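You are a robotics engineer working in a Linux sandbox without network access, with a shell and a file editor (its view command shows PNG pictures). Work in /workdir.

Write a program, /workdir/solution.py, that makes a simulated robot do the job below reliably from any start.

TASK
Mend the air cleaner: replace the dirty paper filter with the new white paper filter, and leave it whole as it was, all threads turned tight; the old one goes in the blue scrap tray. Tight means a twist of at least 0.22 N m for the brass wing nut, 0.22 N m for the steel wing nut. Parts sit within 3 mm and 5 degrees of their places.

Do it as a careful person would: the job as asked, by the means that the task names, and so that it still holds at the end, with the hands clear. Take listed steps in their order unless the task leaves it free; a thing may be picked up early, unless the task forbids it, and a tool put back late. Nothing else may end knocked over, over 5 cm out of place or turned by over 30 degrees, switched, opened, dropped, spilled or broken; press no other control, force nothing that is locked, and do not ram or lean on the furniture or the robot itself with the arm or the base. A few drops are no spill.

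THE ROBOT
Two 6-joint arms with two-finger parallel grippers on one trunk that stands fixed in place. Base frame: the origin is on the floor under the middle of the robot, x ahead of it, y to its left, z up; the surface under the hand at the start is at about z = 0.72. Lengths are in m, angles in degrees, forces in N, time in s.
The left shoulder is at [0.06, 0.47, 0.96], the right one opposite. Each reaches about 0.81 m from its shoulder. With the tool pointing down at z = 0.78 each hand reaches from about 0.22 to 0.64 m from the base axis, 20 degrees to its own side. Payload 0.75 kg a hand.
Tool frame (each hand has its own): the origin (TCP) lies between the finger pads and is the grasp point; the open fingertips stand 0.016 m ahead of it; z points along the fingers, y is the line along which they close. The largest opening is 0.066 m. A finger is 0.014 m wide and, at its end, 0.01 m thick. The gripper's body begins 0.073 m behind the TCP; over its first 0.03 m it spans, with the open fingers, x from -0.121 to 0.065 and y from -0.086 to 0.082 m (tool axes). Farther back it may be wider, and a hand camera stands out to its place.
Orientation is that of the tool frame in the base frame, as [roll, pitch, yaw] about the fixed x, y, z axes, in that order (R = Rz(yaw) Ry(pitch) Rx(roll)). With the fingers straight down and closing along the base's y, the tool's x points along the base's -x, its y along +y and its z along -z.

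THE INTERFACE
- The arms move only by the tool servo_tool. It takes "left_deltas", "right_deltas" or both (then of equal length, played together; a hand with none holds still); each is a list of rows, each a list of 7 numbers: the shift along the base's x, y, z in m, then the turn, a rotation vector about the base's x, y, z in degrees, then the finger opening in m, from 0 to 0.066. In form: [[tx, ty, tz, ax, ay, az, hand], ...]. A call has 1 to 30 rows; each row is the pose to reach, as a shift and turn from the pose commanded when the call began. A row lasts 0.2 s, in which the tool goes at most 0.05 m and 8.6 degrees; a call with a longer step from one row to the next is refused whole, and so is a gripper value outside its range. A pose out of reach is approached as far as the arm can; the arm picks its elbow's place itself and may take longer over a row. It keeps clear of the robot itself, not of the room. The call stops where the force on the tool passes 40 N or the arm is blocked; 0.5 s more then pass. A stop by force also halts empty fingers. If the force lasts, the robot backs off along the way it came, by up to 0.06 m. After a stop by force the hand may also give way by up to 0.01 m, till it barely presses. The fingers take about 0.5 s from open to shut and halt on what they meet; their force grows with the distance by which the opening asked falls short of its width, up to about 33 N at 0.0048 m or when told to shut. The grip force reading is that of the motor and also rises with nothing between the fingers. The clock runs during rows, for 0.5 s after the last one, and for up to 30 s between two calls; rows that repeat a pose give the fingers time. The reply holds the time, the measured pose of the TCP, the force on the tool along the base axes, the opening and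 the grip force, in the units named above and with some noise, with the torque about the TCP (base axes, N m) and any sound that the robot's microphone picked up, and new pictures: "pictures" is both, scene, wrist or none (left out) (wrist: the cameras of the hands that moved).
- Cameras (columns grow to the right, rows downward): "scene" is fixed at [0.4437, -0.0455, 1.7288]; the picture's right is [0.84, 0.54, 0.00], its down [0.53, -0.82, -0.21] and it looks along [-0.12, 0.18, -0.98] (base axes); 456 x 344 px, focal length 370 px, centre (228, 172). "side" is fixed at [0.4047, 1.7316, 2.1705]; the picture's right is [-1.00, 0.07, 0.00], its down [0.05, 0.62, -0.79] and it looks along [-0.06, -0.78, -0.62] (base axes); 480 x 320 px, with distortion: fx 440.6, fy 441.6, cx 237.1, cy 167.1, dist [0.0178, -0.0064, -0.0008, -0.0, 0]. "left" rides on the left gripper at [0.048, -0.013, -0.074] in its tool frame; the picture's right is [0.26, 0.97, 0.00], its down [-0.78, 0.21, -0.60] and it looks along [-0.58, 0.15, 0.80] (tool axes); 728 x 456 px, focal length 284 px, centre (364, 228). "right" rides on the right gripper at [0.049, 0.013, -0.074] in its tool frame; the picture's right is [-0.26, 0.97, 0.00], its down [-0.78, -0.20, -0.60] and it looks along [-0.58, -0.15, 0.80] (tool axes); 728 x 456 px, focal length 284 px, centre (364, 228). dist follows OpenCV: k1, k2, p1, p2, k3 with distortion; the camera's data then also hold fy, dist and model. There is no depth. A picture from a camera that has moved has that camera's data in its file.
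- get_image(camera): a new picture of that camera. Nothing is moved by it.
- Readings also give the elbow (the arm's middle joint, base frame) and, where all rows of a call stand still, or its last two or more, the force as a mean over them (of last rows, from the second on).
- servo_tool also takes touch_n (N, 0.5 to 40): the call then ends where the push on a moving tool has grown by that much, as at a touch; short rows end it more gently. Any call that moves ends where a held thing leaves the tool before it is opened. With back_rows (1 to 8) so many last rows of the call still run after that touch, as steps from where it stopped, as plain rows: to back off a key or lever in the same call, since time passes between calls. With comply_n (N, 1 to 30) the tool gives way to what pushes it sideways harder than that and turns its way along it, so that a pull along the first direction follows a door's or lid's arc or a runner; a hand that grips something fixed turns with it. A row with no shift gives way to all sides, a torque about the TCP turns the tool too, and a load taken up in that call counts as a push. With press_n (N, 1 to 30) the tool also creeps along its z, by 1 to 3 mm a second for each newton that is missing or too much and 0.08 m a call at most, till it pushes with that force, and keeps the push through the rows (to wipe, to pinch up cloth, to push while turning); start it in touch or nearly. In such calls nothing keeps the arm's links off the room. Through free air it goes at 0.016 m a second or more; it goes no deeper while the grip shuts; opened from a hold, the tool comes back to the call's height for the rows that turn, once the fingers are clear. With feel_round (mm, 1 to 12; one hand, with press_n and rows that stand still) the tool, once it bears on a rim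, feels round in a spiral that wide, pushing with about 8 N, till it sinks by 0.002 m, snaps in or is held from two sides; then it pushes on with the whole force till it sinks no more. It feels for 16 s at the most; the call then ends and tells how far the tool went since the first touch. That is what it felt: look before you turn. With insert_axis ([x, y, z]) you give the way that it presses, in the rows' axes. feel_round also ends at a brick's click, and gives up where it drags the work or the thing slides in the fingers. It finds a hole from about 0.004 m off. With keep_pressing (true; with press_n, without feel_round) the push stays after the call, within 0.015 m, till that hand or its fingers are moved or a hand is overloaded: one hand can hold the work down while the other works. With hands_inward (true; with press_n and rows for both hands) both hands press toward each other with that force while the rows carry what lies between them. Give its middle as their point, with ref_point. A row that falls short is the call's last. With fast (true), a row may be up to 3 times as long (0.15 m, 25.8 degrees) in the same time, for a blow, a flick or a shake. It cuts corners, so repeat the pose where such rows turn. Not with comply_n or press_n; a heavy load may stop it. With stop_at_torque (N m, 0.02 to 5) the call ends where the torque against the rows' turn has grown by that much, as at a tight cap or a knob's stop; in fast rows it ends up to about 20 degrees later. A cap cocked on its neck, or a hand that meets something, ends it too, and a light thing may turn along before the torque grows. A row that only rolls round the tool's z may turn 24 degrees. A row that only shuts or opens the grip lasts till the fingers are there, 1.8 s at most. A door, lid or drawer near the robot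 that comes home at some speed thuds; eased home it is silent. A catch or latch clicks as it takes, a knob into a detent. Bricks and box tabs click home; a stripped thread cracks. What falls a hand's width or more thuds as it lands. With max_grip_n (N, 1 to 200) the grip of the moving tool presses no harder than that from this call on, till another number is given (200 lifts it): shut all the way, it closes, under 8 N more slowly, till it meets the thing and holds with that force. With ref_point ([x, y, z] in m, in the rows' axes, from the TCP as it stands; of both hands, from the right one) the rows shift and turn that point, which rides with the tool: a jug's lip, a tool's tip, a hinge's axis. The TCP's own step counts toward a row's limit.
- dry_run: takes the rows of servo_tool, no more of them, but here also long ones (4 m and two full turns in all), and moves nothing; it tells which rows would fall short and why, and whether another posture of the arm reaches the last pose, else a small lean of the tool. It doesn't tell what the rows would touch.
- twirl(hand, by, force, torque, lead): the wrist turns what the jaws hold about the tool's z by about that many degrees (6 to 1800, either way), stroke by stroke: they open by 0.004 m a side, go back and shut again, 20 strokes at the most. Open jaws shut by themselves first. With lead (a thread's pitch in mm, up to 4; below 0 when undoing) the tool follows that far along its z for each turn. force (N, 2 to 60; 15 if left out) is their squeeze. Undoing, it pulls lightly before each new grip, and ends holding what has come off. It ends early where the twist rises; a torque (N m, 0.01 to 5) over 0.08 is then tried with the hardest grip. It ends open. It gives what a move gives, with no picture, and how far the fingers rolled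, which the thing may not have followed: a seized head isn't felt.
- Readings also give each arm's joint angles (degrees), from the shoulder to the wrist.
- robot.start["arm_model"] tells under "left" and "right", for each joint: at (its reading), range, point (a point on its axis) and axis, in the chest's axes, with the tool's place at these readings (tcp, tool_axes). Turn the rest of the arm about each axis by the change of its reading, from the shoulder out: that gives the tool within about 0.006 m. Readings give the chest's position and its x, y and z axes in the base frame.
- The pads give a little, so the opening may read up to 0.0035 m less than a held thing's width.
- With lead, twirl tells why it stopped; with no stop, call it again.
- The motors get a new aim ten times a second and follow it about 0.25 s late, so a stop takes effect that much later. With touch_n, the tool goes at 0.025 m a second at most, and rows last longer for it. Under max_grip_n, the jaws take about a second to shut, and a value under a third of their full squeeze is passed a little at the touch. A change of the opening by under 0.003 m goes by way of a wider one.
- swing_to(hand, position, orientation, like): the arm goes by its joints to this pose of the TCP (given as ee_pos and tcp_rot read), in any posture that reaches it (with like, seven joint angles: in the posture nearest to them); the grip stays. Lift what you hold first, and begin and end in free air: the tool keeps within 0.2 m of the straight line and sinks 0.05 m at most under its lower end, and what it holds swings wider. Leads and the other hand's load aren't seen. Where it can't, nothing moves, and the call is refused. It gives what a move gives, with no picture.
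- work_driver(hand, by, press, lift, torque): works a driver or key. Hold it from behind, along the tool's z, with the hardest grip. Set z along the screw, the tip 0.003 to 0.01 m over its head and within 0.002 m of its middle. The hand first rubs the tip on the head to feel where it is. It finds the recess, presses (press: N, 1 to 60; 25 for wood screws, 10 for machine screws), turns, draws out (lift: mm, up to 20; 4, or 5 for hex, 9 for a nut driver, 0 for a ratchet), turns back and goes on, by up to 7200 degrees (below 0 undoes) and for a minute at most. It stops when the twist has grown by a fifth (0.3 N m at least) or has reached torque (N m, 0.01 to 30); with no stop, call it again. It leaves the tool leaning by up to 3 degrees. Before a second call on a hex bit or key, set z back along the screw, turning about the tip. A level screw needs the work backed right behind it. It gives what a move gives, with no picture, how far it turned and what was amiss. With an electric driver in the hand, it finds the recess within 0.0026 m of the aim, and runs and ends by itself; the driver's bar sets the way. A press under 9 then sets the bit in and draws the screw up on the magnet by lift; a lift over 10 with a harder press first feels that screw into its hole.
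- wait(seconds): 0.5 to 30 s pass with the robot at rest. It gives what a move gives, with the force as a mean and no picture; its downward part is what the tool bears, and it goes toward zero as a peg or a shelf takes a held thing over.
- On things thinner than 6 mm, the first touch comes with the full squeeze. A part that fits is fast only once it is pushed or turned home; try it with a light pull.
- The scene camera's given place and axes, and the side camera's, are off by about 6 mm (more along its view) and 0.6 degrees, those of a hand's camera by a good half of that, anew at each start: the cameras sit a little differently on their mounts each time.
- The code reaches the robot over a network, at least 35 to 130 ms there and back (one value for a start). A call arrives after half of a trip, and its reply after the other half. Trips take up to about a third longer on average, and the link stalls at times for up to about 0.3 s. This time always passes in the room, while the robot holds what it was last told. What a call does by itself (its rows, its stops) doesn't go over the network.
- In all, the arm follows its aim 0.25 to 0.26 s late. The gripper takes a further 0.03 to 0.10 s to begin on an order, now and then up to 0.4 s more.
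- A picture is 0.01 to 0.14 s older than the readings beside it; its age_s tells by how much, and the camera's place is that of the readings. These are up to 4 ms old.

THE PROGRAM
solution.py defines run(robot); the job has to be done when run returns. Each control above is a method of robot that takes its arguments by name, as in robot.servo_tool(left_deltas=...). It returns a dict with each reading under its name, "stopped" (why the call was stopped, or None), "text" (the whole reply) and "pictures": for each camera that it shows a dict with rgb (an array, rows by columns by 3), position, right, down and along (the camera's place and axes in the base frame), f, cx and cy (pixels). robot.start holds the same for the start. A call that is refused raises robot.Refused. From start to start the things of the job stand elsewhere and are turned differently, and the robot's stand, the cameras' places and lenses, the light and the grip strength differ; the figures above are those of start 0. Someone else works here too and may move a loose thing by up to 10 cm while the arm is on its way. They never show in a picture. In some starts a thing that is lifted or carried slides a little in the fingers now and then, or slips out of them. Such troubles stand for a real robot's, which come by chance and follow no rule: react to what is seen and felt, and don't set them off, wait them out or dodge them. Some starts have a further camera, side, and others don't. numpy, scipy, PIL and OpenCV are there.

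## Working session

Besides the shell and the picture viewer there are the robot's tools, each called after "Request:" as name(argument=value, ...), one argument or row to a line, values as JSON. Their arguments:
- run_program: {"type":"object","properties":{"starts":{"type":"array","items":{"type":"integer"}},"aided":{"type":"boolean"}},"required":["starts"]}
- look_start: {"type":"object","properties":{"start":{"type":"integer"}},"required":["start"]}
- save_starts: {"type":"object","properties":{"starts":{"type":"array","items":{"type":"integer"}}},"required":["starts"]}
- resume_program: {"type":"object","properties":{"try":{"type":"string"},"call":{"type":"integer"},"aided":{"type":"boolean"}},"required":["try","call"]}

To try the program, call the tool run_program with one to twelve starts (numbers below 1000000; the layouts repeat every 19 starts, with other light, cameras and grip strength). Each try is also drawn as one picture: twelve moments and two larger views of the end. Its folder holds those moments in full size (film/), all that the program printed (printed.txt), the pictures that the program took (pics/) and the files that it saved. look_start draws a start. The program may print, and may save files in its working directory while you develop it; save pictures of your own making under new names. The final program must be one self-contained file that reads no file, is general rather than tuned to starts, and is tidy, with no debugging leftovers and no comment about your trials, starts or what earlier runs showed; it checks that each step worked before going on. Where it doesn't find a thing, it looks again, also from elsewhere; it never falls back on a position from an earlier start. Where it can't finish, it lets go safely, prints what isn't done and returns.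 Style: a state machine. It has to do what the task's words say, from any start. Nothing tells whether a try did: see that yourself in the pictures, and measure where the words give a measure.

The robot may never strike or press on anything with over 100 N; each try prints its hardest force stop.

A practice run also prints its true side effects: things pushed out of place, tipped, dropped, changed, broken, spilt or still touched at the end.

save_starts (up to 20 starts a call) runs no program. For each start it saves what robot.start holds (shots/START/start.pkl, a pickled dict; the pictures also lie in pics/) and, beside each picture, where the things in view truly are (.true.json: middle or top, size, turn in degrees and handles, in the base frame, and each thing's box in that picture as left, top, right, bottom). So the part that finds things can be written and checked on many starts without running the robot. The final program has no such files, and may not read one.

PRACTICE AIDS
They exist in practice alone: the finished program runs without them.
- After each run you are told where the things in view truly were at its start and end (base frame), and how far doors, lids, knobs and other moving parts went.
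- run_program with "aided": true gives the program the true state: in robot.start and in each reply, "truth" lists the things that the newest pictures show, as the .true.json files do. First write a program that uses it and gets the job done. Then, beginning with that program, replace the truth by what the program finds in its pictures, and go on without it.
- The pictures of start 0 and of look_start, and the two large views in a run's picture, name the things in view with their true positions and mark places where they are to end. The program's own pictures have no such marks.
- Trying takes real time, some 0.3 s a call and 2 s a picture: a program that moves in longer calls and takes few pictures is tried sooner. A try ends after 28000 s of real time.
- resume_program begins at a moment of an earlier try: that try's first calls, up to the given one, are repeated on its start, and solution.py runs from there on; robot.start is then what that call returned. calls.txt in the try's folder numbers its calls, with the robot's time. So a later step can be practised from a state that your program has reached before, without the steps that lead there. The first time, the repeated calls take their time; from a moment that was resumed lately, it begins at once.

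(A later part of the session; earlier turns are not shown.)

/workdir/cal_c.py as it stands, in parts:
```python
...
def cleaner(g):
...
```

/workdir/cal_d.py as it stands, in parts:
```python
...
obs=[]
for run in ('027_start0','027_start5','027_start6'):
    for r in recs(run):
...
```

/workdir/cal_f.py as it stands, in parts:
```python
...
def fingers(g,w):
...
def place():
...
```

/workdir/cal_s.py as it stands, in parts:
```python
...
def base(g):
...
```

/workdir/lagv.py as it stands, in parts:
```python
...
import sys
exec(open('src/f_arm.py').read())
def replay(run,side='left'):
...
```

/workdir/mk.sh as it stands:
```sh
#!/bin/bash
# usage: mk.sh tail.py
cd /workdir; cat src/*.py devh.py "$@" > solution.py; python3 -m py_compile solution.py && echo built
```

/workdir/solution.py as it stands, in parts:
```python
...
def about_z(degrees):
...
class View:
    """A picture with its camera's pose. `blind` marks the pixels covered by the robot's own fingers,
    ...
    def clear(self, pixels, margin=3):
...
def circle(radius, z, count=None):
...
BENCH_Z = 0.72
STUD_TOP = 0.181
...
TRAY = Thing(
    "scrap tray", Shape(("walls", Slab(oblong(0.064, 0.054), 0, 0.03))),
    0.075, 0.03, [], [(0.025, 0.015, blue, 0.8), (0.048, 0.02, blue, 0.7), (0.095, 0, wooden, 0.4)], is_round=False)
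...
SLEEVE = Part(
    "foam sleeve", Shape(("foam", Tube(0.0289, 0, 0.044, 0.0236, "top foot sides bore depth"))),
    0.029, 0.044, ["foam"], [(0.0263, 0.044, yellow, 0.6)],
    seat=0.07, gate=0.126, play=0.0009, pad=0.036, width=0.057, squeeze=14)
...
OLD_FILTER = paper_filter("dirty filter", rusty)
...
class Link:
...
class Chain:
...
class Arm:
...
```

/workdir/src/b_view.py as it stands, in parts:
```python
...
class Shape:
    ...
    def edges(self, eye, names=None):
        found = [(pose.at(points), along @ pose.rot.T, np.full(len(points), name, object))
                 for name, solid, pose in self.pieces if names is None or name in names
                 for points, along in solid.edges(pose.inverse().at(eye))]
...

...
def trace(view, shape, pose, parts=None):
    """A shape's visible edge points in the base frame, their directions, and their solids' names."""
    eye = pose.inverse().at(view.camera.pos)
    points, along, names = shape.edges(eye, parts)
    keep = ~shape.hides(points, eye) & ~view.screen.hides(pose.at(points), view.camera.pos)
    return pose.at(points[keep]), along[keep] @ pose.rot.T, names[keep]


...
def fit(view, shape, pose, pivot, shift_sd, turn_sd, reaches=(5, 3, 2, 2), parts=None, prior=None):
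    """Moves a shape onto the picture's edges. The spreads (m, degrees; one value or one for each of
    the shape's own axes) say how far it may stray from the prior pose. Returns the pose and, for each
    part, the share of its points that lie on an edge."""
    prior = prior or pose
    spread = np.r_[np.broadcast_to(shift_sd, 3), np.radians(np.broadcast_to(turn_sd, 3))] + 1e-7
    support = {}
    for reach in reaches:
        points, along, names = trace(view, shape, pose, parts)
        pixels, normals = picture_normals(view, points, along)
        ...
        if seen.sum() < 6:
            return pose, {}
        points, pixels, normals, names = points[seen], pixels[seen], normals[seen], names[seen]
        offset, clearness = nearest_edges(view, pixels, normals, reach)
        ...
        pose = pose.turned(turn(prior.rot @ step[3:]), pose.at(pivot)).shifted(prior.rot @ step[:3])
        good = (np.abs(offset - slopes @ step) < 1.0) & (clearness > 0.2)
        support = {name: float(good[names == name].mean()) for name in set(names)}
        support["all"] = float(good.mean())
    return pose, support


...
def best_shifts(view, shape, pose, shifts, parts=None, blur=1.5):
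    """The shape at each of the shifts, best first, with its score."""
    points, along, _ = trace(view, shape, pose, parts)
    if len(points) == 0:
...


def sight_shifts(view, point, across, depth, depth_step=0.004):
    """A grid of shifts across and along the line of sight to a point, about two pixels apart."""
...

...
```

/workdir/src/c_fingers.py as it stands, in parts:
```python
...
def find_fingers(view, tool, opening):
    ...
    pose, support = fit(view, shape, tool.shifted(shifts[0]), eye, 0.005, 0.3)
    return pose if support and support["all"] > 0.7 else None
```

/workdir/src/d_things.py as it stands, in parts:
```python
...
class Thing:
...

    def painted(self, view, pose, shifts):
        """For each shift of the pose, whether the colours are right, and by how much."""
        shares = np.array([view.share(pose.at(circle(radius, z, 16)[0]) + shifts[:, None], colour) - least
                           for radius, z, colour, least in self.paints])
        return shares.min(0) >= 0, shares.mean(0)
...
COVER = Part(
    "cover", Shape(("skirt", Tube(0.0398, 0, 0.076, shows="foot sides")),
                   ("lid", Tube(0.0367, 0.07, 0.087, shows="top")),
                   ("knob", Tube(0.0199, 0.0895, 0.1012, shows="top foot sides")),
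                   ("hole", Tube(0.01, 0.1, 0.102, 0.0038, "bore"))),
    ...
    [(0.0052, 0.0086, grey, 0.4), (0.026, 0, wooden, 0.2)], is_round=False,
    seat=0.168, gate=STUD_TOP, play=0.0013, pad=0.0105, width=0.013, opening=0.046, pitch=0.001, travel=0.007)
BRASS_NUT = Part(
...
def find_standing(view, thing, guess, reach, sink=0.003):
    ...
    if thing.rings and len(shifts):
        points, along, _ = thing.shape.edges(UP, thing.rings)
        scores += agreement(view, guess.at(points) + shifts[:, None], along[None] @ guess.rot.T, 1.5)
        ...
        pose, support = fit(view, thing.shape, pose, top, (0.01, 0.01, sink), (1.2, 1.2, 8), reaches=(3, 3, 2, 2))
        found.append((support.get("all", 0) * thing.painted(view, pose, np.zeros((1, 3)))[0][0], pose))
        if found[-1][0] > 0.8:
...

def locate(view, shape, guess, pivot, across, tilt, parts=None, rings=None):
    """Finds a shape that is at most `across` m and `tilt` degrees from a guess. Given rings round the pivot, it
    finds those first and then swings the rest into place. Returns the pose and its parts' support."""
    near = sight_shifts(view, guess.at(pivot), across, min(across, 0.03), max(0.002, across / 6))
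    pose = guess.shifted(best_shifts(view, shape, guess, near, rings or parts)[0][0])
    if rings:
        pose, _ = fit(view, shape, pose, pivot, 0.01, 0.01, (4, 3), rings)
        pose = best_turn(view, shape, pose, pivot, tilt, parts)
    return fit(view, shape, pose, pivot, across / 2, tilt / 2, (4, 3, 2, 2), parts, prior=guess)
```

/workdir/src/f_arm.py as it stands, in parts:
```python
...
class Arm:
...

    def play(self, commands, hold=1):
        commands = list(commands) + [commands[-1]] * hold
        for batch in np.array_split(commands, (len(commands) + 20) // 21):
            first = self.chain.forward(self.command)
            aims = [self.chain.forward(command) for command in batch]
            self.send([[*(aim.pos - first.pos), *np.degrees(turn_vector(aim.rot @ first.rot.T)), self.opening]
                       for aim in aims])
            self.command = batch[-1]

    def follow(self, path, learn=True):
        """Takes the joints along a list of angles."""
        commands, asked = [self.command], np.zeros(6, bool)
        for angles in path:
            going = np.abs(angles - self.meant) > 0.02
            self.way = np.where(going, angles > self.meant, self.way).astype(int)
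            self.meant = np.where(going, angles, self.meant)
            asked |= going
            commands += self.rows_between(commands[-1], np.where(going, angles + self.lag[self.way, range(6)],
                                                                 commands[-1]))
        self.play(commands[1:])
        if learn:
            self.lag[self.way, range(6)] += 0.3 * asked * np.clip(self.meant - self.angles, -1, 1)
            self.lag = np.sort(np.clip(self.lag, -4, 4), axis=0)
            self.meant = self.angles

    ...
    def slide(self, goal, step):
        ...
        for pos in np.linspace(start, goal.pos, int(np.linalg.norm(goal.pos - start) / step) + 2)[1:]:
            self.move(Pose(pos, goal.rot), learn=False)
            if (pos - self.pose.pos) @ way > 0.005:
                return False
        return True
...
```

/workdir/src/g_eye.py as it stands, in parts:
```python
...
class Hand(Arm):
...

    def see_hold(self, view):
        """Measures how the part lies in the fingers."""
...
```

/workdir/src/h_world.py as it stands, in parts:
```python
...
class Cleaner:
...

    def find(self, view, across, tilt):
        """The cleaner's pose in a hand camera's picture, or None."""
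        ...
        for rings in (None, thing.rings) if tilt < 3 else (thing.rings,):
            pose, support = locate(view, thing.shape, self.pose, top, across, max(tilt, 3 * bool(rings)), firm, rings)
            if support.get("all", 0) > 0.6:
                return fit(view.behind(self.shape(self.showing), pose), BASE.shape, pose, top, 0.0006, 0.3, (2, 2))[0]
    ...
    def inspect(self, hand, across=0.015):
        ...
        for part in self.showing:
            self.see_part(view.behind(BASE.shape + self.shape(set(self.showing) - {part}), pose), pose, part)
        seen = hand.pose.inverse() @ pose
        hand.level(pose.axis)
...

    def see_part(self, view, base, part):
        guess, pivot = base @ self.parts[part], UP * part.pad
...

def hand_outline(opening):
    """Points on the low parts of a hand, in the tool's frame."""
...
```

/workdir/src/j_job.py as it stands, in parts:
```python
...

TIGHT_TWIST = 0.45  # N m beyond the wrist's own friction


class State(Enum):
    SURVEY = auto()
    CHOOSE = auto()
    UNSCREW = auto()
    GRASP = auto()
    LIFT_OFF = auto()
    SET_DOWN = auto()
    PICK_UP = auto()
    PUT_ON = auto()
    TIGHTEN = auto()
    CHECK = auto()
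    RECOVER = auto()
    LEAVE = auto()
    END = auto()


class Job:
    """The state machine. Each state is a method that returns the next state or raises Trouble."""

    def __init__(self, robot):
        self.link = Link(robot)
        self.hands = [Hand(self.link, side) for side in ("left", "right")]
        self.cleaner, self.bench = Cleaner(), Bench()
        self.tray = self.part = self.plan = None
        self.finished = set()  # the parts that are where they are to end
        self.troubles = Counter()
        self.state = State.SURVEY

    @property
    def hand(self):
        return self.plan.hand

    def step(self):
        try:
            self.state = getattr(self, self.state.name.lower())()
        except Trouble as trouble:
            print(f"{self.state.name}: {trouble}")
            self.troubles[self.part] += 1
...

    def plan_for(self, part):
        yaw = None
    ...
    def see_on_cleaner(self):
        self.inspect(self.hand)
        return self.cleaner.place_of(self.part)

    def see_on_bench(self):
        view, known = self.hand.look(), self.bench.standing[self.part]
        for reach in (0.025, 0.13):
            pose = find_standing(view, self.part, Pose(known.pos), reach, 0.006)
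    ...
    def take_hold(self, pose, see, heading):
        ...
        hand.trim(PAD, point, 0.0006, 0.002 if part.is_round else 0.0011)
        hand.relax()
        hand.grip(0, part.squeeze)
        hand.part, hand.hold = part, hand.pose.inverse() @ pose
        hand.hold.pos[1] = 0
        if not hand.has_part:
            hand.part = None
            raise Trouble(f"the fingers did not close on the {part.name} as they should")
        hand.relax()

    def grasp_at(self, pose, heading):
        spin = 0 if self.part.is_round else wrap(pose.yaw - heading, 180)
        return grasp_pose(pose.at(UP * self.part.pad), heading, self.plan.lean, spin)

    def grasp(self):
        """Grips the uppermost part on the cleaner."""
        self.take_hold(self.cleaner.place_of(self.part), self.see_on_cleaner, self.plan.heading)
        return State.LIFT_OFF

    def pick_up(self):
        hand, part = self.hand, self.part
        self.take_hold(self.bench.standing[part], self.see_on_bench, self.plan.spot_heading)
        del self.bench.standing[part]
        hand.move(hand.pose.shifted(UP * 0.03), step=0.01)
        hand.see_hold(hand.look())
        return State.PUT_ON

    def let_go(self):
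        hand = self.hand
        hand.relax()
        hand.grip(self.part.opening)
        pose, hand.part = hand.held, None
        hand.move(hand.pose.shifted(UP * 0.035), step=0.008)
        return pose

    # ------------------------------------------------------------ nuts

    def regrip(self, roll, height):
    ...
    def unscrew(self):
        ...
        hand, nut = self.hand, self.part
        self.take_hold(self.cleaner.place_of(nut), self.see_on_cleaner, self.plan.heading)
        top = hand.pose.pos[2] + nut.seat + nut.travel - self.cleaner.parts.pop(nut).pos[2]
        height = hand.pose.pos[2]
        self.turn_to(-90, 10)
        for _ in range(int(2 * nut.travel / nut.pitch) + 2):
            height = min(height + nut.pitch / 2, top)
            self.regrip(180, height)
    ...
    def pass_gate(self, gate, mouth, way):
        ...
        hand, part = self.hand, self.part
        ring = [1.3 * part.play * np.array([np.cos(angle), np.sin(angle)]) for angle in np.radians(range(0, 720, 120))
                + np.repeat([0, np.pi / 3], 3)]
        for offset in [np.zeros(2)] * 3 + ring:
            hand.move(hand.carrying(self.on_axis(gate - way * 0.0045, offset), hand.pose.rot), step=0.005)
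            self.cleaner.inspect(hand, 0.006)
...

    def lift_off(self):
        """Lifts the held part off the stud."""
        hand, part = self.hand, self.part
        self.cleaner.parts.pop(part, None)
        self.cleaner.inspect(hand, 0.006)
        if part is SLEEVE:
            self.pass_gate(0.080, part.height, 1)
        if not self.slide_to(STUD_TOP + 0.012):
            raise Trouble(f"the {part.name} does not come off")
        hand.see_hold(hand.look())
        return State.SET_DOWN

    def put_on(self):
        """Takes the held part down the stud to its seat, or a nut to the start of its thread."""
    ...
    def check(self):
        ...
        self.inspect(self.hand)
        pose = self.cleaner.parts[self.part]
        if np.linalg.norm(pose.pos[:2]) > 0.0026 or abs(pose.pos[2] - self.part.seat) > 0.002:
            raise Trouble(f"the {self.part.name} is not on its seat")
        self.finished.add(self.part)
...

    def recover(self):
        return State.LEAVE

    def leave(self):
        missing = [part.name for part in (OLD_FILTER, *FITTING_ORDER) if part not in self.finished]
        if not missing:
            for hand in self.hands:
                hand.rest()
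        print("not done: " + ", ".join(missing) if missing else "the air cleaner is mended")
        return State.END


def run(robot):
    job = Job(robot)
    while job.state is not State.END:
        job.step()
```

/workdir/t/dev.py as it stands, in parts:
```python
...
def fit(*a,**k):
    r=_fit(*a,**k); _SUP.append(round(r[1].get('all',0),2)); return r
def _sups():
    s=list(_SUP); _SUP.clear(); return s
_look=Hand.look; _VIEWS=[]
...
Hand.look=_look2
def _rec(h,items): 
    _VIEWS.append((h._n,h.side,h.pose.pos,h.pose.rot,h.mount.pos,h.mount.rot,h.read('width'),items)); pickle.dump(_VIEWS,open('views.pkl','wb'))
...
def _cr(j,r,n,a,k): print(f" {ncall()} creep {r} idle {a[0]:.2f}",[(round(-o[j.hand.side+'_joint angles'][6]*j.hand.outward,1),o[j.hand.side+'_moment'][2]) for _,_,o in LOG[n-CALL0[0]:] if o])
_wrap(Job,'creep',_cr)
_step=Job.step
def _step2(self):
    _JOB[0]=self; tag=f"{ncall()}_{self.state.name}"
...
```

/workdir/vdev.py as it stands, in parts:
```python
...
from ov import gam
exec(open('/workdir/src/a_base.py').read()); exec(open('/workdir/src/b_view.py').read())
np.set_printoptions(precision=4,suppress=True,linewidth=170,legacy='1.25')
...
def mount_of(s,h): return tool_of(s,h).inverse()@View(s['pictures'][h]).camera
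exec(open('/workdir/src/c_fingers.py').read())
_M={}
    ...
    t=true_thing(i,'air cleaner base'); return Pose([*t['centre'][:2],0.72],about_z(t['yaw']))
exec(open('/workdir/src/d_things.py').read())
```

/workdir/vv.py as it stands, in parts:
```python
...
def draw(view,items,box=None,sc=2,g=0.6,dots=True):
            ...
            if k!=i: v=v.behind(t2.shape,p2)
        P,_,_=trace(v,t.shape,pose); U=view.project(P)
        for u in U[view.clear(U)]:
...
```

```bash
cd /workdir; cp -r src old/src_027; python3 - <<'EOF'
def sub(f,a,b,n=1):
    s=open(f).read(); assert s.count(a)>=1,(f,a); open(f,'w').write(s.replace(a,b) if n==0 else s.replace(a,b,n))
B='src/b_view.py'
sub(B,'''Returns the pose and, for each
    part, the share of its points that lie on an edge."""''','''Returns the pose and its
    support: the share of its points that lie on an edge."""''')
sub(B,"    support = {}\n    for reach in reaches:\n        points, along, names = trace(view, shape, pose, parts)","    support = 0.0\n    for reach in reaches:\n        points, along = trace(view, shape, pose, parts)")
sub(B,"            return pose, {}\n        points, pixels, normals, names = points[seen], pixels[seen], normals[seen], names[seen]","            return pose, 0.0\n        points, pixels, normals = points[seen], pixels[seen], normals[seen]")
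sub(B,'''        good = (np.abs(offset - slopes @ step) < 1.0) & (clearness > 0.2)
        support = {name: float(good[names == name].mean()) for name in set(names)}
        support["all"] = float(good.mean())
    return pose, support
''','''        support = float(np.mean((np.abs(offset - slopes @ step) < 1.0) & (clearness > 0.2)))
    return pose, support


def best_of(fits, enough=0.88):
    """The best of a series of (pose, support), which is broken off at one that is good enough."""
    best = None, 0.0
    for pose, support in fits:
        if support > best[1]:
            best = pose, support
        if support > enough:
            break
    return best
''')
sub(B,'''        found = [(pose.at(points), along @ pose.rot.T, np.full(len(points), name, object))
                 for name''','''        found = [(pose.at(points), along @ pose.rot.T)
                 for name''')
sub(B,'''    """A shape's visible edge points in the base frame, their directions, and their solids' names."""''','''    """A shape's visible edge points in the base frame, and their directions."""''')
sub(B,"    points, along, names = shape.edges(eye, parts)","    points, along = shape.edges(eye, parts)")
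sub(B,"along[keep] @ pose.rot.T, names[keep]","along[keep] @ pose.rot.T")
sub(B,"points, along, _ = trace(","points, along = trace(",0)
sub(B,'''def sight_shifts(''','''def likely_poses(view, shape, pose, shifts, apart, parts=None, count=3):
    """The few shifts of a pose in which a shape lies best on the picture's edges, some way apart."""
    ranked = best_shifts(view, shape, pose, shifts, parts)[0]
    for _ in range(count):
        if len(ranked):
            yield pose.shifted(ranked[0])
            ranked = ranked[np.linalg.norm(ranked - ranked[0], axis=1) > apart]


def sight_shifts(''')
sub('src/c_fingers.py','if support and support["all"] > 0.7 else','if support > 0.7 else')
D='src/d_things.py'
sub(D,'''Shape(("skirt", Tube(0.0398, 0, 0.076, shows="foot sides")),
                   ("lid", Tube(0.0367, 0.07, 0.087, shows="top")),
                   ("knob", Tube(0.0199, 0.0895, 0.1012, shows="top foot sides")),''','''Shape(("skirt", Tube(0.0398, 0, 0.08, shows="sides")),
                   ("skirt", Dome((0.0398, 0), (0.0397, 0.08), (0.0365, 0.0873))),
                   ("lid", Tube(0.0365, 0.08, 0.0873, shows="top")),
                   ("knob", Tube(0.0199, 0.0896, 0.1014, shows="top foot sides")),''')
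sub(D,"points, along, _ = thing.shape.edges","points, along = thing.shape.edges")
sub(D,'support.get("all", 0) * thing','support * thing')
sub(D,"pad=0.0105","pad=0.0115",0)
s=open(D).read(); i=s.index('def locate(')
open(D,'w').write(s[:i]+'''def locate(view, shape, guess, pivot, across, tilt, parts=None, rings=None):
    """Fits of a shape that is at most `across` m and `tilt` degrees from a guess, the likeliest first. Given rings
    round the pivot, it finds those first and then swings the rest into place."""
    near = sight_shifts(view, guess.at(pivot), across, min(across, 0.03), max(0.002, across / 6))
    for pose in likely_poses(view, shape, guess, near, across / 3, rings or parts):
        if rings:
            pose, _ = fit(view, shape, pose, pivot, 0.01, 0.01, (4, 3), rings)
            pose = best_turn(view, shape, pose, pivot, tilt, parts)
        yield fit(view, shape, pose, pivot, across / 2, tilt / 2, (4, 3, 2, 2), parts, prior=guess)
''')
F='src/f_arm.py'
sub(F,'''            self.move(Pose(pos, goal.rot), learn=False)
            if (pos - self.pose.pos) @ way > 0.005:
                return False''','''            before = self.pose.pos
            self.move(Pose(pos, goal.rot), learn=False)
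            short, gained = (pos - self.pose.pos) @ way, (self.pose.pos - before) @ way
            if short > (0.011 if way[2] > 0 else 0.005) and gained < 0.5 * step:
                return False''')
G='src/g_eye.py'
s=open(G).read(); i=s.index('    def see_hold('); k=s.index('    def go(')
open(G,'w').write(s[:i]+'''    def play(self, commands, hold=1):
        super().play(commands, hold)
        if self.part and not self.has_part:
            raise Trouble(f"the {self.part.name} has slipped out of the fingers")

    def hold_fits(self, view):
        """Fits of the held part: first as it was held, then as it may have slid and swung between the pads."""
        part, pivot = self.part, UP * self.part.pad
        for across, swings in ((0.004, (0, -3, 3)), (0.012, (0, -6, 6, -12, 12, -20, 20))):
            for swing in swings:
                guess = self.held.turned(turn(self.pose.rot[:, 1] * np.radians(swing)), self.pose.at(PAD))
                if not part.is_round:
                    near = sight_shifts(view, guess.at(pivot), across / 2, across / 2, 0.002)
                    guess = best_yaw(view, part.shape, guess, near)
                yield from locate(view, part.shape, guess, pivot, across, 3 if part.is_round else 1.5)

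    def see_hold(self, view):
        """Measures how the part lies in the fingers."""
        pose, support = best_of(self.hold_fits(view), 0.8 if self.part.is_round else 0.7)
        if not self.has_part or support < 0.45:
            raise Trouble(f"the {self.part.name} is not in the fingers as it should be")
        self.hold = self.pose.inverse() @ pose

'''+s[k:])
H='src/h_world.py'
sub(H,'''            pose, support = locate(view, thing.shape, self.pose, top, across, max(tilt, 3 * bool(rings)), firm, rings)
            if support.get("all", 0) > 0.6:''','''            pose, support = best_of(locate(view, thing.shape, self.pose, top, across, max(tilt, 3 * bool(rings)),
                                           firm, rings), 0.8)
            if support > 0.6:''')
s=open(H).read(); i=s.index('    def see_part('); k=s.index('def hand_outline(')
open(H,'w').write(s[:i]+'''    def see_part(self, view, base, part, heights):
        """Measures a part on the stud, near one of some heights. Returns whether it is there."""
        guess, pivot, slack = base @ Pose(UP * np.mean(heights)), UP * part.pad, 0.003 if part.is_round else 0.0005
        shifts = grid(span(slack, 0.0006), span(slack, 0.0006), heights - np.mean(heights)) @ base.rot.T
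        if part.is_round:
            starts = likely_poses(view, part.shape, guess, shifts, 0.0012, count=5)
        else:
            starts = [best_yaw(view, part.shape, guess, shifts, step=6)]
        pose, support = best_of(fit(view, part.shape, start, pivot, (0.001, 0.001, 0.002), (0.3, 0.3, 5), (3, 2, 2))
                                for start in starts)
        seen = support > 0.45 and part.painted(view, pose, np.zeros((1, 3)), 1)[0][0]
        if seen:
            self.parts[part] = base.inverse() @ pose
        return seen


'''+s[k:])
sub(H,'''            self.see_part(view.behind(BASE.shape + self.shape(set(self.showing) - {part}), pose), pose, part)
''','''            self.see_part(view.behind(BASE.shape + self.shape(set(self.showing) - {part}), pose), pose, part,
                          self.parts[part].pos[2] + span(0.003, 0.001))
''')
sub(D,'''    def painted(self, view, pose, shifts):
        """For each shift of the pose, whether the colours are right, and by how much."""''','''    def painted(self, view, pose, shifts, count=None):
        """For each shift of the pose, whether the (first so many) colours are right, and by how much."""''')
sub(D,"in self.paints])","in self.paints[:count]])")
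sub('t/dev.py',"_SUP.append(round(r[1].get('all',0),2))","_SUP.append(round(r[1],2))")
sub('vv.py',"P,_,_=trace","P,_=trace"); sub('vdev.py',"P,_,_=trace","P,_=trace")
EOF
cat > x.py <<'EOF'
from vv import *
for run,ns in (('027_start0',(5,14,18,79,81,83,124,128,173,177)),('027_start5',(18,88,92,134,136,138,184,257,261))):
    for n in ns:
        v,items=getview(run,n); it=dict(items); B=it.pop(BASE); c=Cleaner(); c.pose=B; c.parts={p:Pose(UP*p.seat) for p in it}; t=time.time()
        ok=[c.see_part(v.behind(BASE.shape+c.shape(set(c.showing)-{p}),B),B,p,c.parts[p].pos[2]+span(.003,.001)) for p in c.showing]
        print(run,n,[(p.name[:5],bool(o),(c.parts[p].pos*1000).round(1).tolist()) for p,o in zip(c.showing,ok)],round(time.time()-t,2))
EOF
python3 x.py
```

```text
027_start0 5 [('cover', True, [0.3, -0.3, 66.3]), ('steel', True, [-0.3, 0.1, 167.6])] 0.77
027_start0 14 [('cover', True, [-0.0, -0.1, 65.7]), ('steel', True, [0.2, 0.2, 167.2])] 0.64
027_start0 18 [('cover', True, [0.1, -0.0, 66.2]), ('steel', True, [-0.3, 0.0, 169.0])] 0.61
027_start0 79 [('cover', True, [0.5, 0.6, 66.1])] 0.36
027_start0 81 [('cover', True, [0.7, 0.9, 66.1])] 0.35
027_start0 83 [('cover', True, [0.8, 0.9, 65.9])] 0.35
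027_start0 124 [('dirty', True, [0.1, 0.1, 65.2]), ('brass', True, [0.0, 0.0, 126.6]), ('foam ', True, [1.1, 1.3, 70.9])] 0.55
027_start0 128 [('dirty', True, [0.1, 0.1, 65.4]), ('brass', True, [0.1, 0.4, 127.1]), ('foam ', True, [1.1, 1.3, 70.0])] 0.54
027_start0 173 [('dirty', True, [0.3, 0.1, 64.7]), ('brass', True, [-0.7, -0.2, 127.7])] 0.54
027_start0 177 [('dirty', True, [0.1, 0.1, 65.2]), ('brass', True, [-0.4, -0.1, 126.5])] 0.61
027_start5 18 [('cover', True, [0.0, 0.1, 66.3]), ('steel', True, [-0.2, 0.0, 168.4])] 0.59
027_start5 88 [('cover', True, [0.5, 1.0, 65.9])] 0.22
027_start5 92 [('cover', True, [0.4, 1.0, 66.4])] 0.22
027_start5 134 [('dirty', True, [0.1, 0.0, 65.1]), ('brass', True, [0.1, 0.1, 126.0]), ('foam ', True, [1.2, 2.0, 69.7])] 0.49
027_start5 136 [('dirty', True, [0.0, 0.0, 65.3]), ('brass', True, [0.1, 0.3, 126.8]), ('foam ', True, [1.2, 2.0, 69.7])] 0.35
027_start5 138 [('dirty', True, [0.0, -0.0, 65.4]), ('brass', True, [0.1, 0.2, 126.2]), ('foam ', True, [1.2, 2.0, 69.6])] 0.37
027_start5 184 [('dirty', True, [0.4, 0.2, 65.0]), ('brass', True, [-0.3, -0.1, 126.5])] 0.33
027_start5 257 [('dirty', True, [0.3, 0.4, 62.7])] 0.11
027_start5 261 [('dirty', True, [0.4, 0.5, 65.5])] 0.11
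```

```bash
cd /workdir; python3 - <<'EOF'
def sub(f,a,b,n=1):
    s=open(f).read(); assert s.count(a)>=1,(f,a); open(f,'w').write(s.replace(a,b) if n==0 else s.replace(a,b,n))
def between(f,a,b,new):
    s=open(f).read(); i=s.index(a); k=s.index(b,i) if b else len(s); open(f,'w').write(s[:i]+new+s[k:])
H='src/h_world.py'
sub(H,'''            self.see_part(view.behind(BASE.shape + self.shape(set(self.showing) - {part}), pose), pose, part,
                          self.parts[part].pos[2] + span(0.003, 0.001))
''','''            self.see_part(view, pose, part, self.parts[part].pos[2] + span(0.003, 0.001))
''')
sub(H,'''        guess, pivot, slack = base''','''        view = view.behind(BASE.shape + self.shape([other for other in self.showing if other is not part]), base)
        guess, pivot, slack = base''')
sub(H,'''

def hand_outline(''','''
    def bears(self, hand, part):
        """Looks whether a part whose place is not known is on the stud."""
        self.parts[part] = Pose(UP * part.seat)
        view = self.inspect(hand)
        if view is None or not self.see_part(view, self.pose, part, np.arange(part.seat, STUD_TOP, 0.0012)):
            del self.parts[part]
        return part in self.parts


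def hand_outline(''')
J='src/j_job.py'
between(J,'TIGHT_TWIST','    def plan_for','''TIGHT_TWIST = 0.45  # N m beyond the wrist's own friction
MOST_TROUBLES = 8  # with any one part


class State(Enum):
    SURVEY = auto()
    CHOOSE = auto()
    GRASP = auto()
    UNSCREW = auto()
    LIFT_OFF = auto()
    SET_DOWN = auto()
    PICK_UP = auto()
    PUT_ON = auto()
    TIGHTEN = auto()
    CHECK = auto()
    RECOVER = auto()
    LEAVE = auto()
    END = auto()


class Job:
    """The state machine. Each state is a method that returns the next state or raises Trouble."""

    def __init__(self, robot):
        self.link = Link(robot)
        self.hands = [Hand(self.link, side) for side in ("left", "right")]
        self.cleaner, self.bench = Cleaner(), Bench()
        self.tray = self.part = self.plan = self.scene_shift = None
        self.finished = set()  # the parts that are where they are to end
        self.troubles = Counter()
        self.state = self.failed = State.SURVEY

    @property
    def hand(self):
        return self.plan.hand

    @property
    def fitting(self):
        return OLD_FILTER in self.finished

    def step(self):
        try:
            self.state = getattr(self, self.state.name.lower())()
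        except Trouble as trouble:
            print(f"{self.state.name}: {trouble}")
            self.troubles[self.part] += 1
            if self.state is not State.RECOVER:
                self.failed = self.state
            self.state = State.LEAVE if self.troubles[self.part] > MOST_TROUBLES else State.RECOVER

    # ------------------------------------------------------------ looking round and choosing

    def survey(self):
        """Finds the cleaner, the tray and the loose parts, and maps the bench."""
        for hand in self.hands:
            hand.rest()
        scene = View(self.link.call("get_image", camera="scene")["pictures"]["scene"])
        middle = Pose([0.45, 0, BENCH_Z])
        if self.scene_shift is None:
            rough = find_standing(scene, self.cleaner.thing, middle, 0.42)
            if rough is None:
                raise Trouble("the cleaner is not to be seen")
            self.cleaner.pose = Pose(rough.pos, about_z(rough.yaw))
        lost = self.part if self.part not in (None, *self.cleaner.parts, *self.bench.standing) else None
        views = []
        for hand in reversed(self.hands):
            self.use(hand)
            for ahead, aside in ((-0.03, 0.14), (0.06, 0.3)):
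                point = self.cleaner.pose.pos + [ahead, aside * hand.outward, 0.3]
                hand.go(hand.chain.eased(grasp_pose(point, 0, 0)))
                if ahead < 0 and lost and self.cleaner.bears(hand, lost):
                    return State.CHOOSE
                views.append(self.inspect(hand) if ahead < 0 else hand.look())
        if self.scene_shift is None:
            self.scene_shift = (self.cleaner.pose.pos - rough.pos) * [1, 1, 0]
        scene.camera = scene.camera.shifted(self.scene_shift)
        self.tray = self.seek([scene] + views, TRAY, self.tray)
        for part in (NEW_FILTER, *TAKING_ORDER):
            if part not in self.cleaner.parts and part not in self.finished:
                self.bench.standing[part] = self.seek(views + [scene], part, self.bench.standing.get(part))
        self.bench.draw([scene] + views, self.cleaner.pose)
        return State.CHOOSE

    def seek(self, views, thing, known):
        """Finds a thing on the bench, first where it was and then anywhere."""
        for centre, reach in ([(known.pos, 0.025)] if known else []) + [(self.cleaner.pose.pos, 0.45)]:
            for view in views:
                pose = find_standing(view, thing, Pose([*centre[:2], BENCH_Z]), reach, 0.006)
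                if pose is not None:
                    return Pose([*pose.pos[:2], BENCH_Z], about_z(pose.yaw))
        raise Trouble(f"the {thing.name} is not to be seen")

    def choose(self):
        """Picks the next part, the hand for it and its way."""
        on = self.cleaner.parts
        if self.fitting:
            self.part = next((part for part in FITTING_ORDER if part not in self.finished), None)
        else:
            self.part = next((part for part in TAKING_ORDER if part in on), OLD_FILTER)
        if self.part is None:
            return State.LEAVE
        self.plan = self.plan_for(self.part)
        if self.part not in on:
            return State.PICK_UP
        return State.CHECK if self.fitting and self.part.is_round and self.cleaner.seats(self.part) else State.GRASP

''')
sub(H,'''    def find(self, view, across, tilt):''','''    def seats(self, part):
        pos = self.parts[part].pos
        return np.linalg.norm(pos[:2]) < 0.0026 and abs(pos[2] - part.seat) < 0.002

    def find(self, view, across, tilt):''')
sub(J,'''        self.inspect(self.hand)
        return self.cleaner.place_of(self.part)
''','''        self.inspect(self.hand)
        part, pose = self.part, self.cleaner.parts[self.part]
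        if part.pitch:
            pose = Pose(UP * np.clip(pose.pos[2] - 0.001, part.seat, part.seat + part.travel), about_z(pose.yaw))
        return self.cleaner.pose @ pose
''')
between(J,'''        hand.relax()
        hand.grip(0, part.squeeze)''','    def grasp_at','''        hand.grip(0, part.squeeze)
        self.correct_grip()
        hand.part, hand.hold = part, hand.pose.inverse() @ pose
        hand.hold.pos[1] = 0
        hand.relax()

    def correct_grip(self):
        """Takes a nut anew, higher or lower, where the fingers have closed on what is under it or over it."""
        hand, part = self.hand, self.part
        for _ in range(0 if part.is_round else 3):
            if hand.grips(part):
                break
            target = hand.pose.at(PAD) + UP * np.copysign(0.0025, hand.read("width") - part.width)
            hand.grip(part.opening)
            hand.trim(PAD, target, 0.0008, 0.001)
            hand.grip(0, part.squeeze)
        if not hand.grips(part):
            raise Trouble(f"the fingers did not close on the {part.name} as they should")

''')
sub('src/g_eye.py','''    @property
    def has_part(self):
        return self.part is not None and -0.004 < self.read("width") - self.part.width < 0.005
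''','''    def grips(self, part):
        return -0.004 < self.read("width") - part.width < 0.005

    @property
    def has_part(self):
        return self.part is not None and self.grips(self.part)
''')
between(J,'    def grasp(self)','    def let_go','''    def grasp(self):
        """Grips the uppermost part on the cleaner."""
        self.take_hold(self.cleaner.place_of(self.part), self.see_on_cleaner, self.plan.heading)
        del self.cleaner.parts[self.part]
        if self.part.is_round:
            return State.LIFT_OFF
        return State.TIGHTEN if self.fitting else State.UNSCREW

    def pick_up(self):
        hand, part = self.hand, self.part
        self.take_hold(self.bench.standing[part], self.see_on_bench, self.plan.spot_heading)
        del self.bench.standing[part]
        hand.move(hand.pose.shifted(UP * 0.03), step=0.01)
        hand.see_hold(hand.look())
        return State.PUT_ON

''')
sub(J,'''        if not hand.has_part:
            raise Trouble(f"the fingers missed the {self.part.name}")
''','''        self.correct_grip()
''')
sub(J,'''        self.take_hold(self.cleaner.place_of(nut), self.see_on_cleaner, self.plan.heading)
        top = hand.pose.pos[2] + nut.seat + nut.travel - self.cleaner.parts.pop(nut).pos[2]
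        height = hand.pose.pos[2]
        self.turn_to(-90, 10)
        for _ in range(int(2 * nut.travel / nut.pitch) + 2):''','''        height = hand.pose.pos[2]
        top = height + nut.seat + nut.travel - self.height
        self.turn_to(-90, 10)
        for _ in range(round(2 * (top - height) / nut.pitch) + 2):''')
between(J,"        ring = [","            hand.move(hand.carrying(self.on_axis(gate - way",'''        round_about = 1.3 * part.play * circle(1.0, 0, 6)[0][[0, 2, 4, 1, 3, 5], :2]
        for offset in np.vstack([np.zeros((3, 2)), round_about]):
''')
between(J,"    def lift_off","    def put_on",'''    def lift_off(self):
        """Lifts the held part off the stud."""
        hand, part = self.hand, self.part
        self.cleaner.inspect(hand, 0.006)
        if part is SLEEVE and self.height + part.height < part.gate:
            self.pass_gate(part.gate - part.height - 0.002, part.height, 1)
        if not self.slide_to(STUD_TOP + 0.012):
            raise Trouble(f"the {part.name} does not come off")
        hand.see_hold(hand.look())
        return State.PUT_ON if self.fitting else State.SET_DOWN

''')
sub(J,'''        pose = self.cleaner.parts[self.part]
        if np.linalg.norm(pose.pos[:2]) > 0.0026 or abs(pose.pos[2] - self.part.seat) > 0.002:
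''','''        if not self.cleaner.seats(self.part):
''')
sub(J,'''        self.inspect(self.hand)
        if not self.cleaner.seats''','''        self.inspect(self.hand)
        if not self.cleaner.seats''')
between(J,"    def recover","def run(",'''    def recover(self):
        """Gets the hand out of trouble. A part that it still holds is tried again or put down; else all is looked
        at anew."""
        hand = self.plan and self.hand
        if hand and hand.has_part:
            on_stud = np.linalg.norm((hand.held.pos - self.cleaner.pose.pos)[:2]) < 0.015 and self.height < STUD_TOP
            if self.failed is State.PUT_ON and (not on_stud or self.slide_to(STUD_TOP + 0.012)):
                return State.PUT_ON if self.troubles[self.part] % 2 else State.SET_DOWN
            if not on_stud:
                return State.SET_DOWN
            if self.part.is_round:
                self.slide_to(self.part.seat - 0.007)
        if hand and not hand.resting:
            self.let_go()
        return State.SURVEY

    def leave(self):
        missing = [part.name for part in (OLD_FILTER, *FITTING_ORDER) if part not in self.finished]
        if not missing:
            for hand in self.hands:
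                hand.rest()
        print("not done: " + ", ".join(missing) if missing else "the air cleaner is mended")
        return State.END


''')
between(J,"    def let_go","    # ------------------------------------------------------------ nuts",'''    def let_go(self):
        """Opens the fingers and draws them off upward. Returns where the part was left."""
        hand = self.hand
        pose, hand.part = hand.part and hand.held, None
        hand.relax()
        hand.grip(self.part.opening)
        hand.move(hand.pose.shifted(UP * 0.035), step=0.008)
        return pose

''')
sub('t/dev.py',"_wrap(Job,'creep',_cr)","_wrap(Job,'creep',_cr)\n_wrap(Cleaner,'bears',lambda s,r,n,a,k: print(f' {ncall()} bears {a[1].name} {r}',_sups()))\n_wrap(Job,'seek',lambda s,r,n,a,k: print(f' {ncall()} seek {a[1].name}',r if r=='TROUBLE' else _mm(r.pos),_sups()))")
sub('t/dev.py',"    s=list(_SUP); _SUP.clear(); return s","    s=list(_SUP); _SUP.clear(); return s if len(s)<12 else f'{len(s)} fits max {max(s)}'")
sub('t/dev.py',"def _rec(h,items): ","""def _seth(self,view):
    n=len(_SUP); _sh0(self,view); best=max(_SUP[n:]); _SUP[n:]=[f'H{best}/{len(_SUP)-n}']
_sh0=Hand.see_hold; Hand.see_hold=_seth
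def _sep(self,*a):
    n=len(_SUP); r=_sp0(self,*a); best=max(_SUP[n:]); _SUP[n:]=[f'{a[2].name[0]}{best}'+('' if r else '!')]; return r
_sp0=Cleaner.see_part; Cleaner.see_part=_sep
def _rec(h,items): """)
sub('t/dev.py',"return s if len(s)<12 else f'{len(s)} fits max {max(s)}'","return ' '.join(map(str,s if len(s)<12 else s[:4]+['..',len(s),'..']+s[-5:]))")
EOF
./mk.sh t/dev.py; python3 -m pyflakes solution.py 2>/dev/null | head; sed -n '/def plan_for/,/def kept_free/p' src/j_job.py
```

```text
built
    def plan_for(self, part):
        yaw = None
        if part is OLD_FILTER:
            spots = self.tray.at(grid([0, -0.012, 0.012], [0, -0.012, 0.012], [0.004]))
        elif part in self.bench.standing:
            spots = self.bench.standing[part].pos[None] * [1, 1, 0] + UP * BENCH_Z
            yaw = None if part.is_round else self.bench.standing[part].yaw
        else:
            spots = self.bench.spots(part, self.cleaner.pose, self.kept_free())
        return make_plan(self.hands, part, spots, self.cleaner.pose, self.bench, yaw)

    def kept_free(self):
```

```bash
cd /workdir; python3 - <<'EOF'
def sub(f,a,b,n=1):
    s=open(f).read(); assert s.count(a)>=1,(f,a); open(f,'w').write(s.replace(a,b) if n==0 else s.replace(a,b,n))
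J='src/j_job.py'
sub(J,'''        self.inspect(self.hand)
        if not self.cleaner.seats''','''        self.inspect(next(hand for hand in self.hands if not hand.resting))
        if not self.cleaner.seats''')
sub(J,'''        if part is OLD_FILTER:
            spots =''','''        if part is OLD_FILTER and part in self.bench.standing:
            raise Trouble("old filter on bench")
        if part is OLD_FILTER:
            spots =''')
sub(J,"MOST_TROUBLES = 8","MOST_TROUBLES = 3")
EOF
./mk.sh t/dev.py
```

```text
built
```

Request:
run_program(
  starts=[0,6,5],
  aided=true,
)

```text
start 0: the program ran to its end; ended at 683 s after 392 calls; force stops 0; side effects: none; picture: runs/028_start0/film.png
truly, at the start (base frame, m): white paper filter middle [0.397, 0.321, 0.75], turned -51.0 degrees; air cleaner cover middle [0.405, 0.05, 0.837], turned -90.0 degrees; steel wing nut middle [0.405, 0.05, 0.897], turned -90.0 degrees; scrap top [0.4, -0.15, 0.724], turned -90.0 degrees; air cleaner base middle [0.405, 0.05, 0.81], turned -90.0 degrees; blue scrap tray middle [0.4, -0.15, 0.735], turned -90.0 degrees
truly, at the end (base frame, m): white paper filter middle [0.405, 0.05, 0.816], turned -81.0 degrees; yellow foam sleeve middle [0.524, 0.25, 0.742], turned -95.0 degrees; brass wing nut middle [0.31, -0.051, 0.729], turned 36.0 degrees; air cleaner cover middle [0.553, 0.114, 0.771], turned -75.0 degrees; steel wing nut middle [0.386, 0.202, 0.729], turned -173.0 degrees; dirty paper filter middle [0.389, -0.131, 0.754], turned -108.0 degrees; scrap top [0.4, -0.15, 0.724], turned -90.0 degrees; microfibre cloth middle [0.44, -0.471, 0.723]; air cleaner base middle [0.405, 0.05, 0.81], turned -90.0 degrees
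349 CHOOSE: no hand can take the brass wing nut between the cleaner and the bench
364 CHOOSE: no hand can take the brass wing nut between the cleaner and the bench
378 CHOOSE: no hand can take the brass wing nut between the cleaner and the bench
392 CHOOSE: no hand can take the brass wing nut between the cleaner and the bench
392 not done: brass wing nut, foam sleeve, cover, steel wing nut

start 6: the program ran to its end; ended at 702 s after 393 calls; force stops 1, the hardest at 43 N; side effects: none; picture: runs/028_start6/film.png
truly, at the start (base frame, m): white paper filter middle [0.361, 0.213, 0.75], turned -24.0 degrees; air cleaner cover middle [0.405, -0.05, 0.837], turned -90.0 degrees; steel wing nut middle [0.405, -0.05, 0.897], turned -90.0 degrees; scrap top [0.4, -0.25, 0.724], turned -90.0 degrees; air cleaner base middle [0.405, -0.05, 0.81], turned -90.0 degrees; blue scrap tray middle [0.4, -0.25, 0.735], turned -90.0 degrees
truly, at the end (base frame, m): white paper filter middle [0.396, 0.26, 0.75], turned -28.0 degrees; yellow foam sleeve middle [0.339, 0.109, 0.742], turned -75.0 degrees; brass wing nut middle [0.332, -0.361, 0.729], turned 14.0 degrees; air cleaner cover middle [0.552, -0.282, 0.771], turned -113.0 degrees; steel wing nut middle [0.537, -0.136, 0.729], turned -32.0 degrees; dirty paper filter middle [0.397, -0.248, 0.754], turned -104.0 degrees; scrap top [0.401, -0.249, 0.724], turned -90.0 degrees; microfibre cloth middle [0.441, -0.571, 0.723]; air cleaner base middle [0.406, -0.05, 0.81], turned -90.0 degrees
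255 SET_DOWN: the right arm stopped: stopped in row 2 (right hand): the force on the tool passed its limit at 43 N (the readings are from after the stop); the commanded pose is now the measured one
344 PICK_UP: the left arm stopped: stopped in row 4 (left hand): the held thing left the tool; the commanded pose is now the measured one
361 SURVEY: the scrap tray is not to be seen
377 SURVEY: the scrap tray is not to be seen
393 SURVEY: the scrap tray is not to be seen
393 not done: new filter, brass wing nut, foam sleeve, cover, steel wing nut

start 5: the program ran to its end; ended at 695 s after 382 calls; force stops 0; side effects: none; picture: runs/028_start5/film.png
truly, at the start (base frame, m): white paper filter middle [0.347, 0.319, 0.75], turned 40.0 degrees; air cleaner cover middle [0.355, 0.15, 0.837], turned -90.0 degrees; steel wing nut middle [0.355, 0.15, 0.897], turned -90.0 degrees; scrap top [0.35, -0.05, 0.724], turned -90.0 degrees; blue scrap tray middle [0.35, -0.05, 0.735], turned -90.0 degrees; air cleaner base middle [0.355, 0.15, 0.81], turned -90.0 degrees
truly, at the end (base frame, m): white paper filter middle [0.356, 0.149, 0.816], turned 27.0 degrees; yellow foam sleeve middle [0.492, 0.041, 0.742], turned -116.0 degrees; brass wing nut middle [0.417, 0.401, 0.729], turned -105.0 degrees; air cleaner cover middle [0.48, 0.28, 0.771], turned -66.0 degrees; steel wing nut middle [0.495, 0.145, 0.729], turned 153.0 degrees; dirty paper filter middle [0.355, -0.047, 0.754], turned -56.0 degrees; scrap top [0.35, -0.05, 0.724], turned -90.0 degrees; microfibre cloth middle [0.391, -0.371, 0.723]; air cleaner base middle [0.356, 0.15, 0.81], turned -90.0 degrees
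339 CHOOSE: no hand can take the brass wing nut between the cleaner and the bench
354 SURVEY: the scrap tray is not to be seen
368 SURVEY: the scrap tray is not to be seen
382 SURVEY: the scrap tray is not to be seen
382 not done: brass wing nut, foam sleeve, cover, steel wing nut
```

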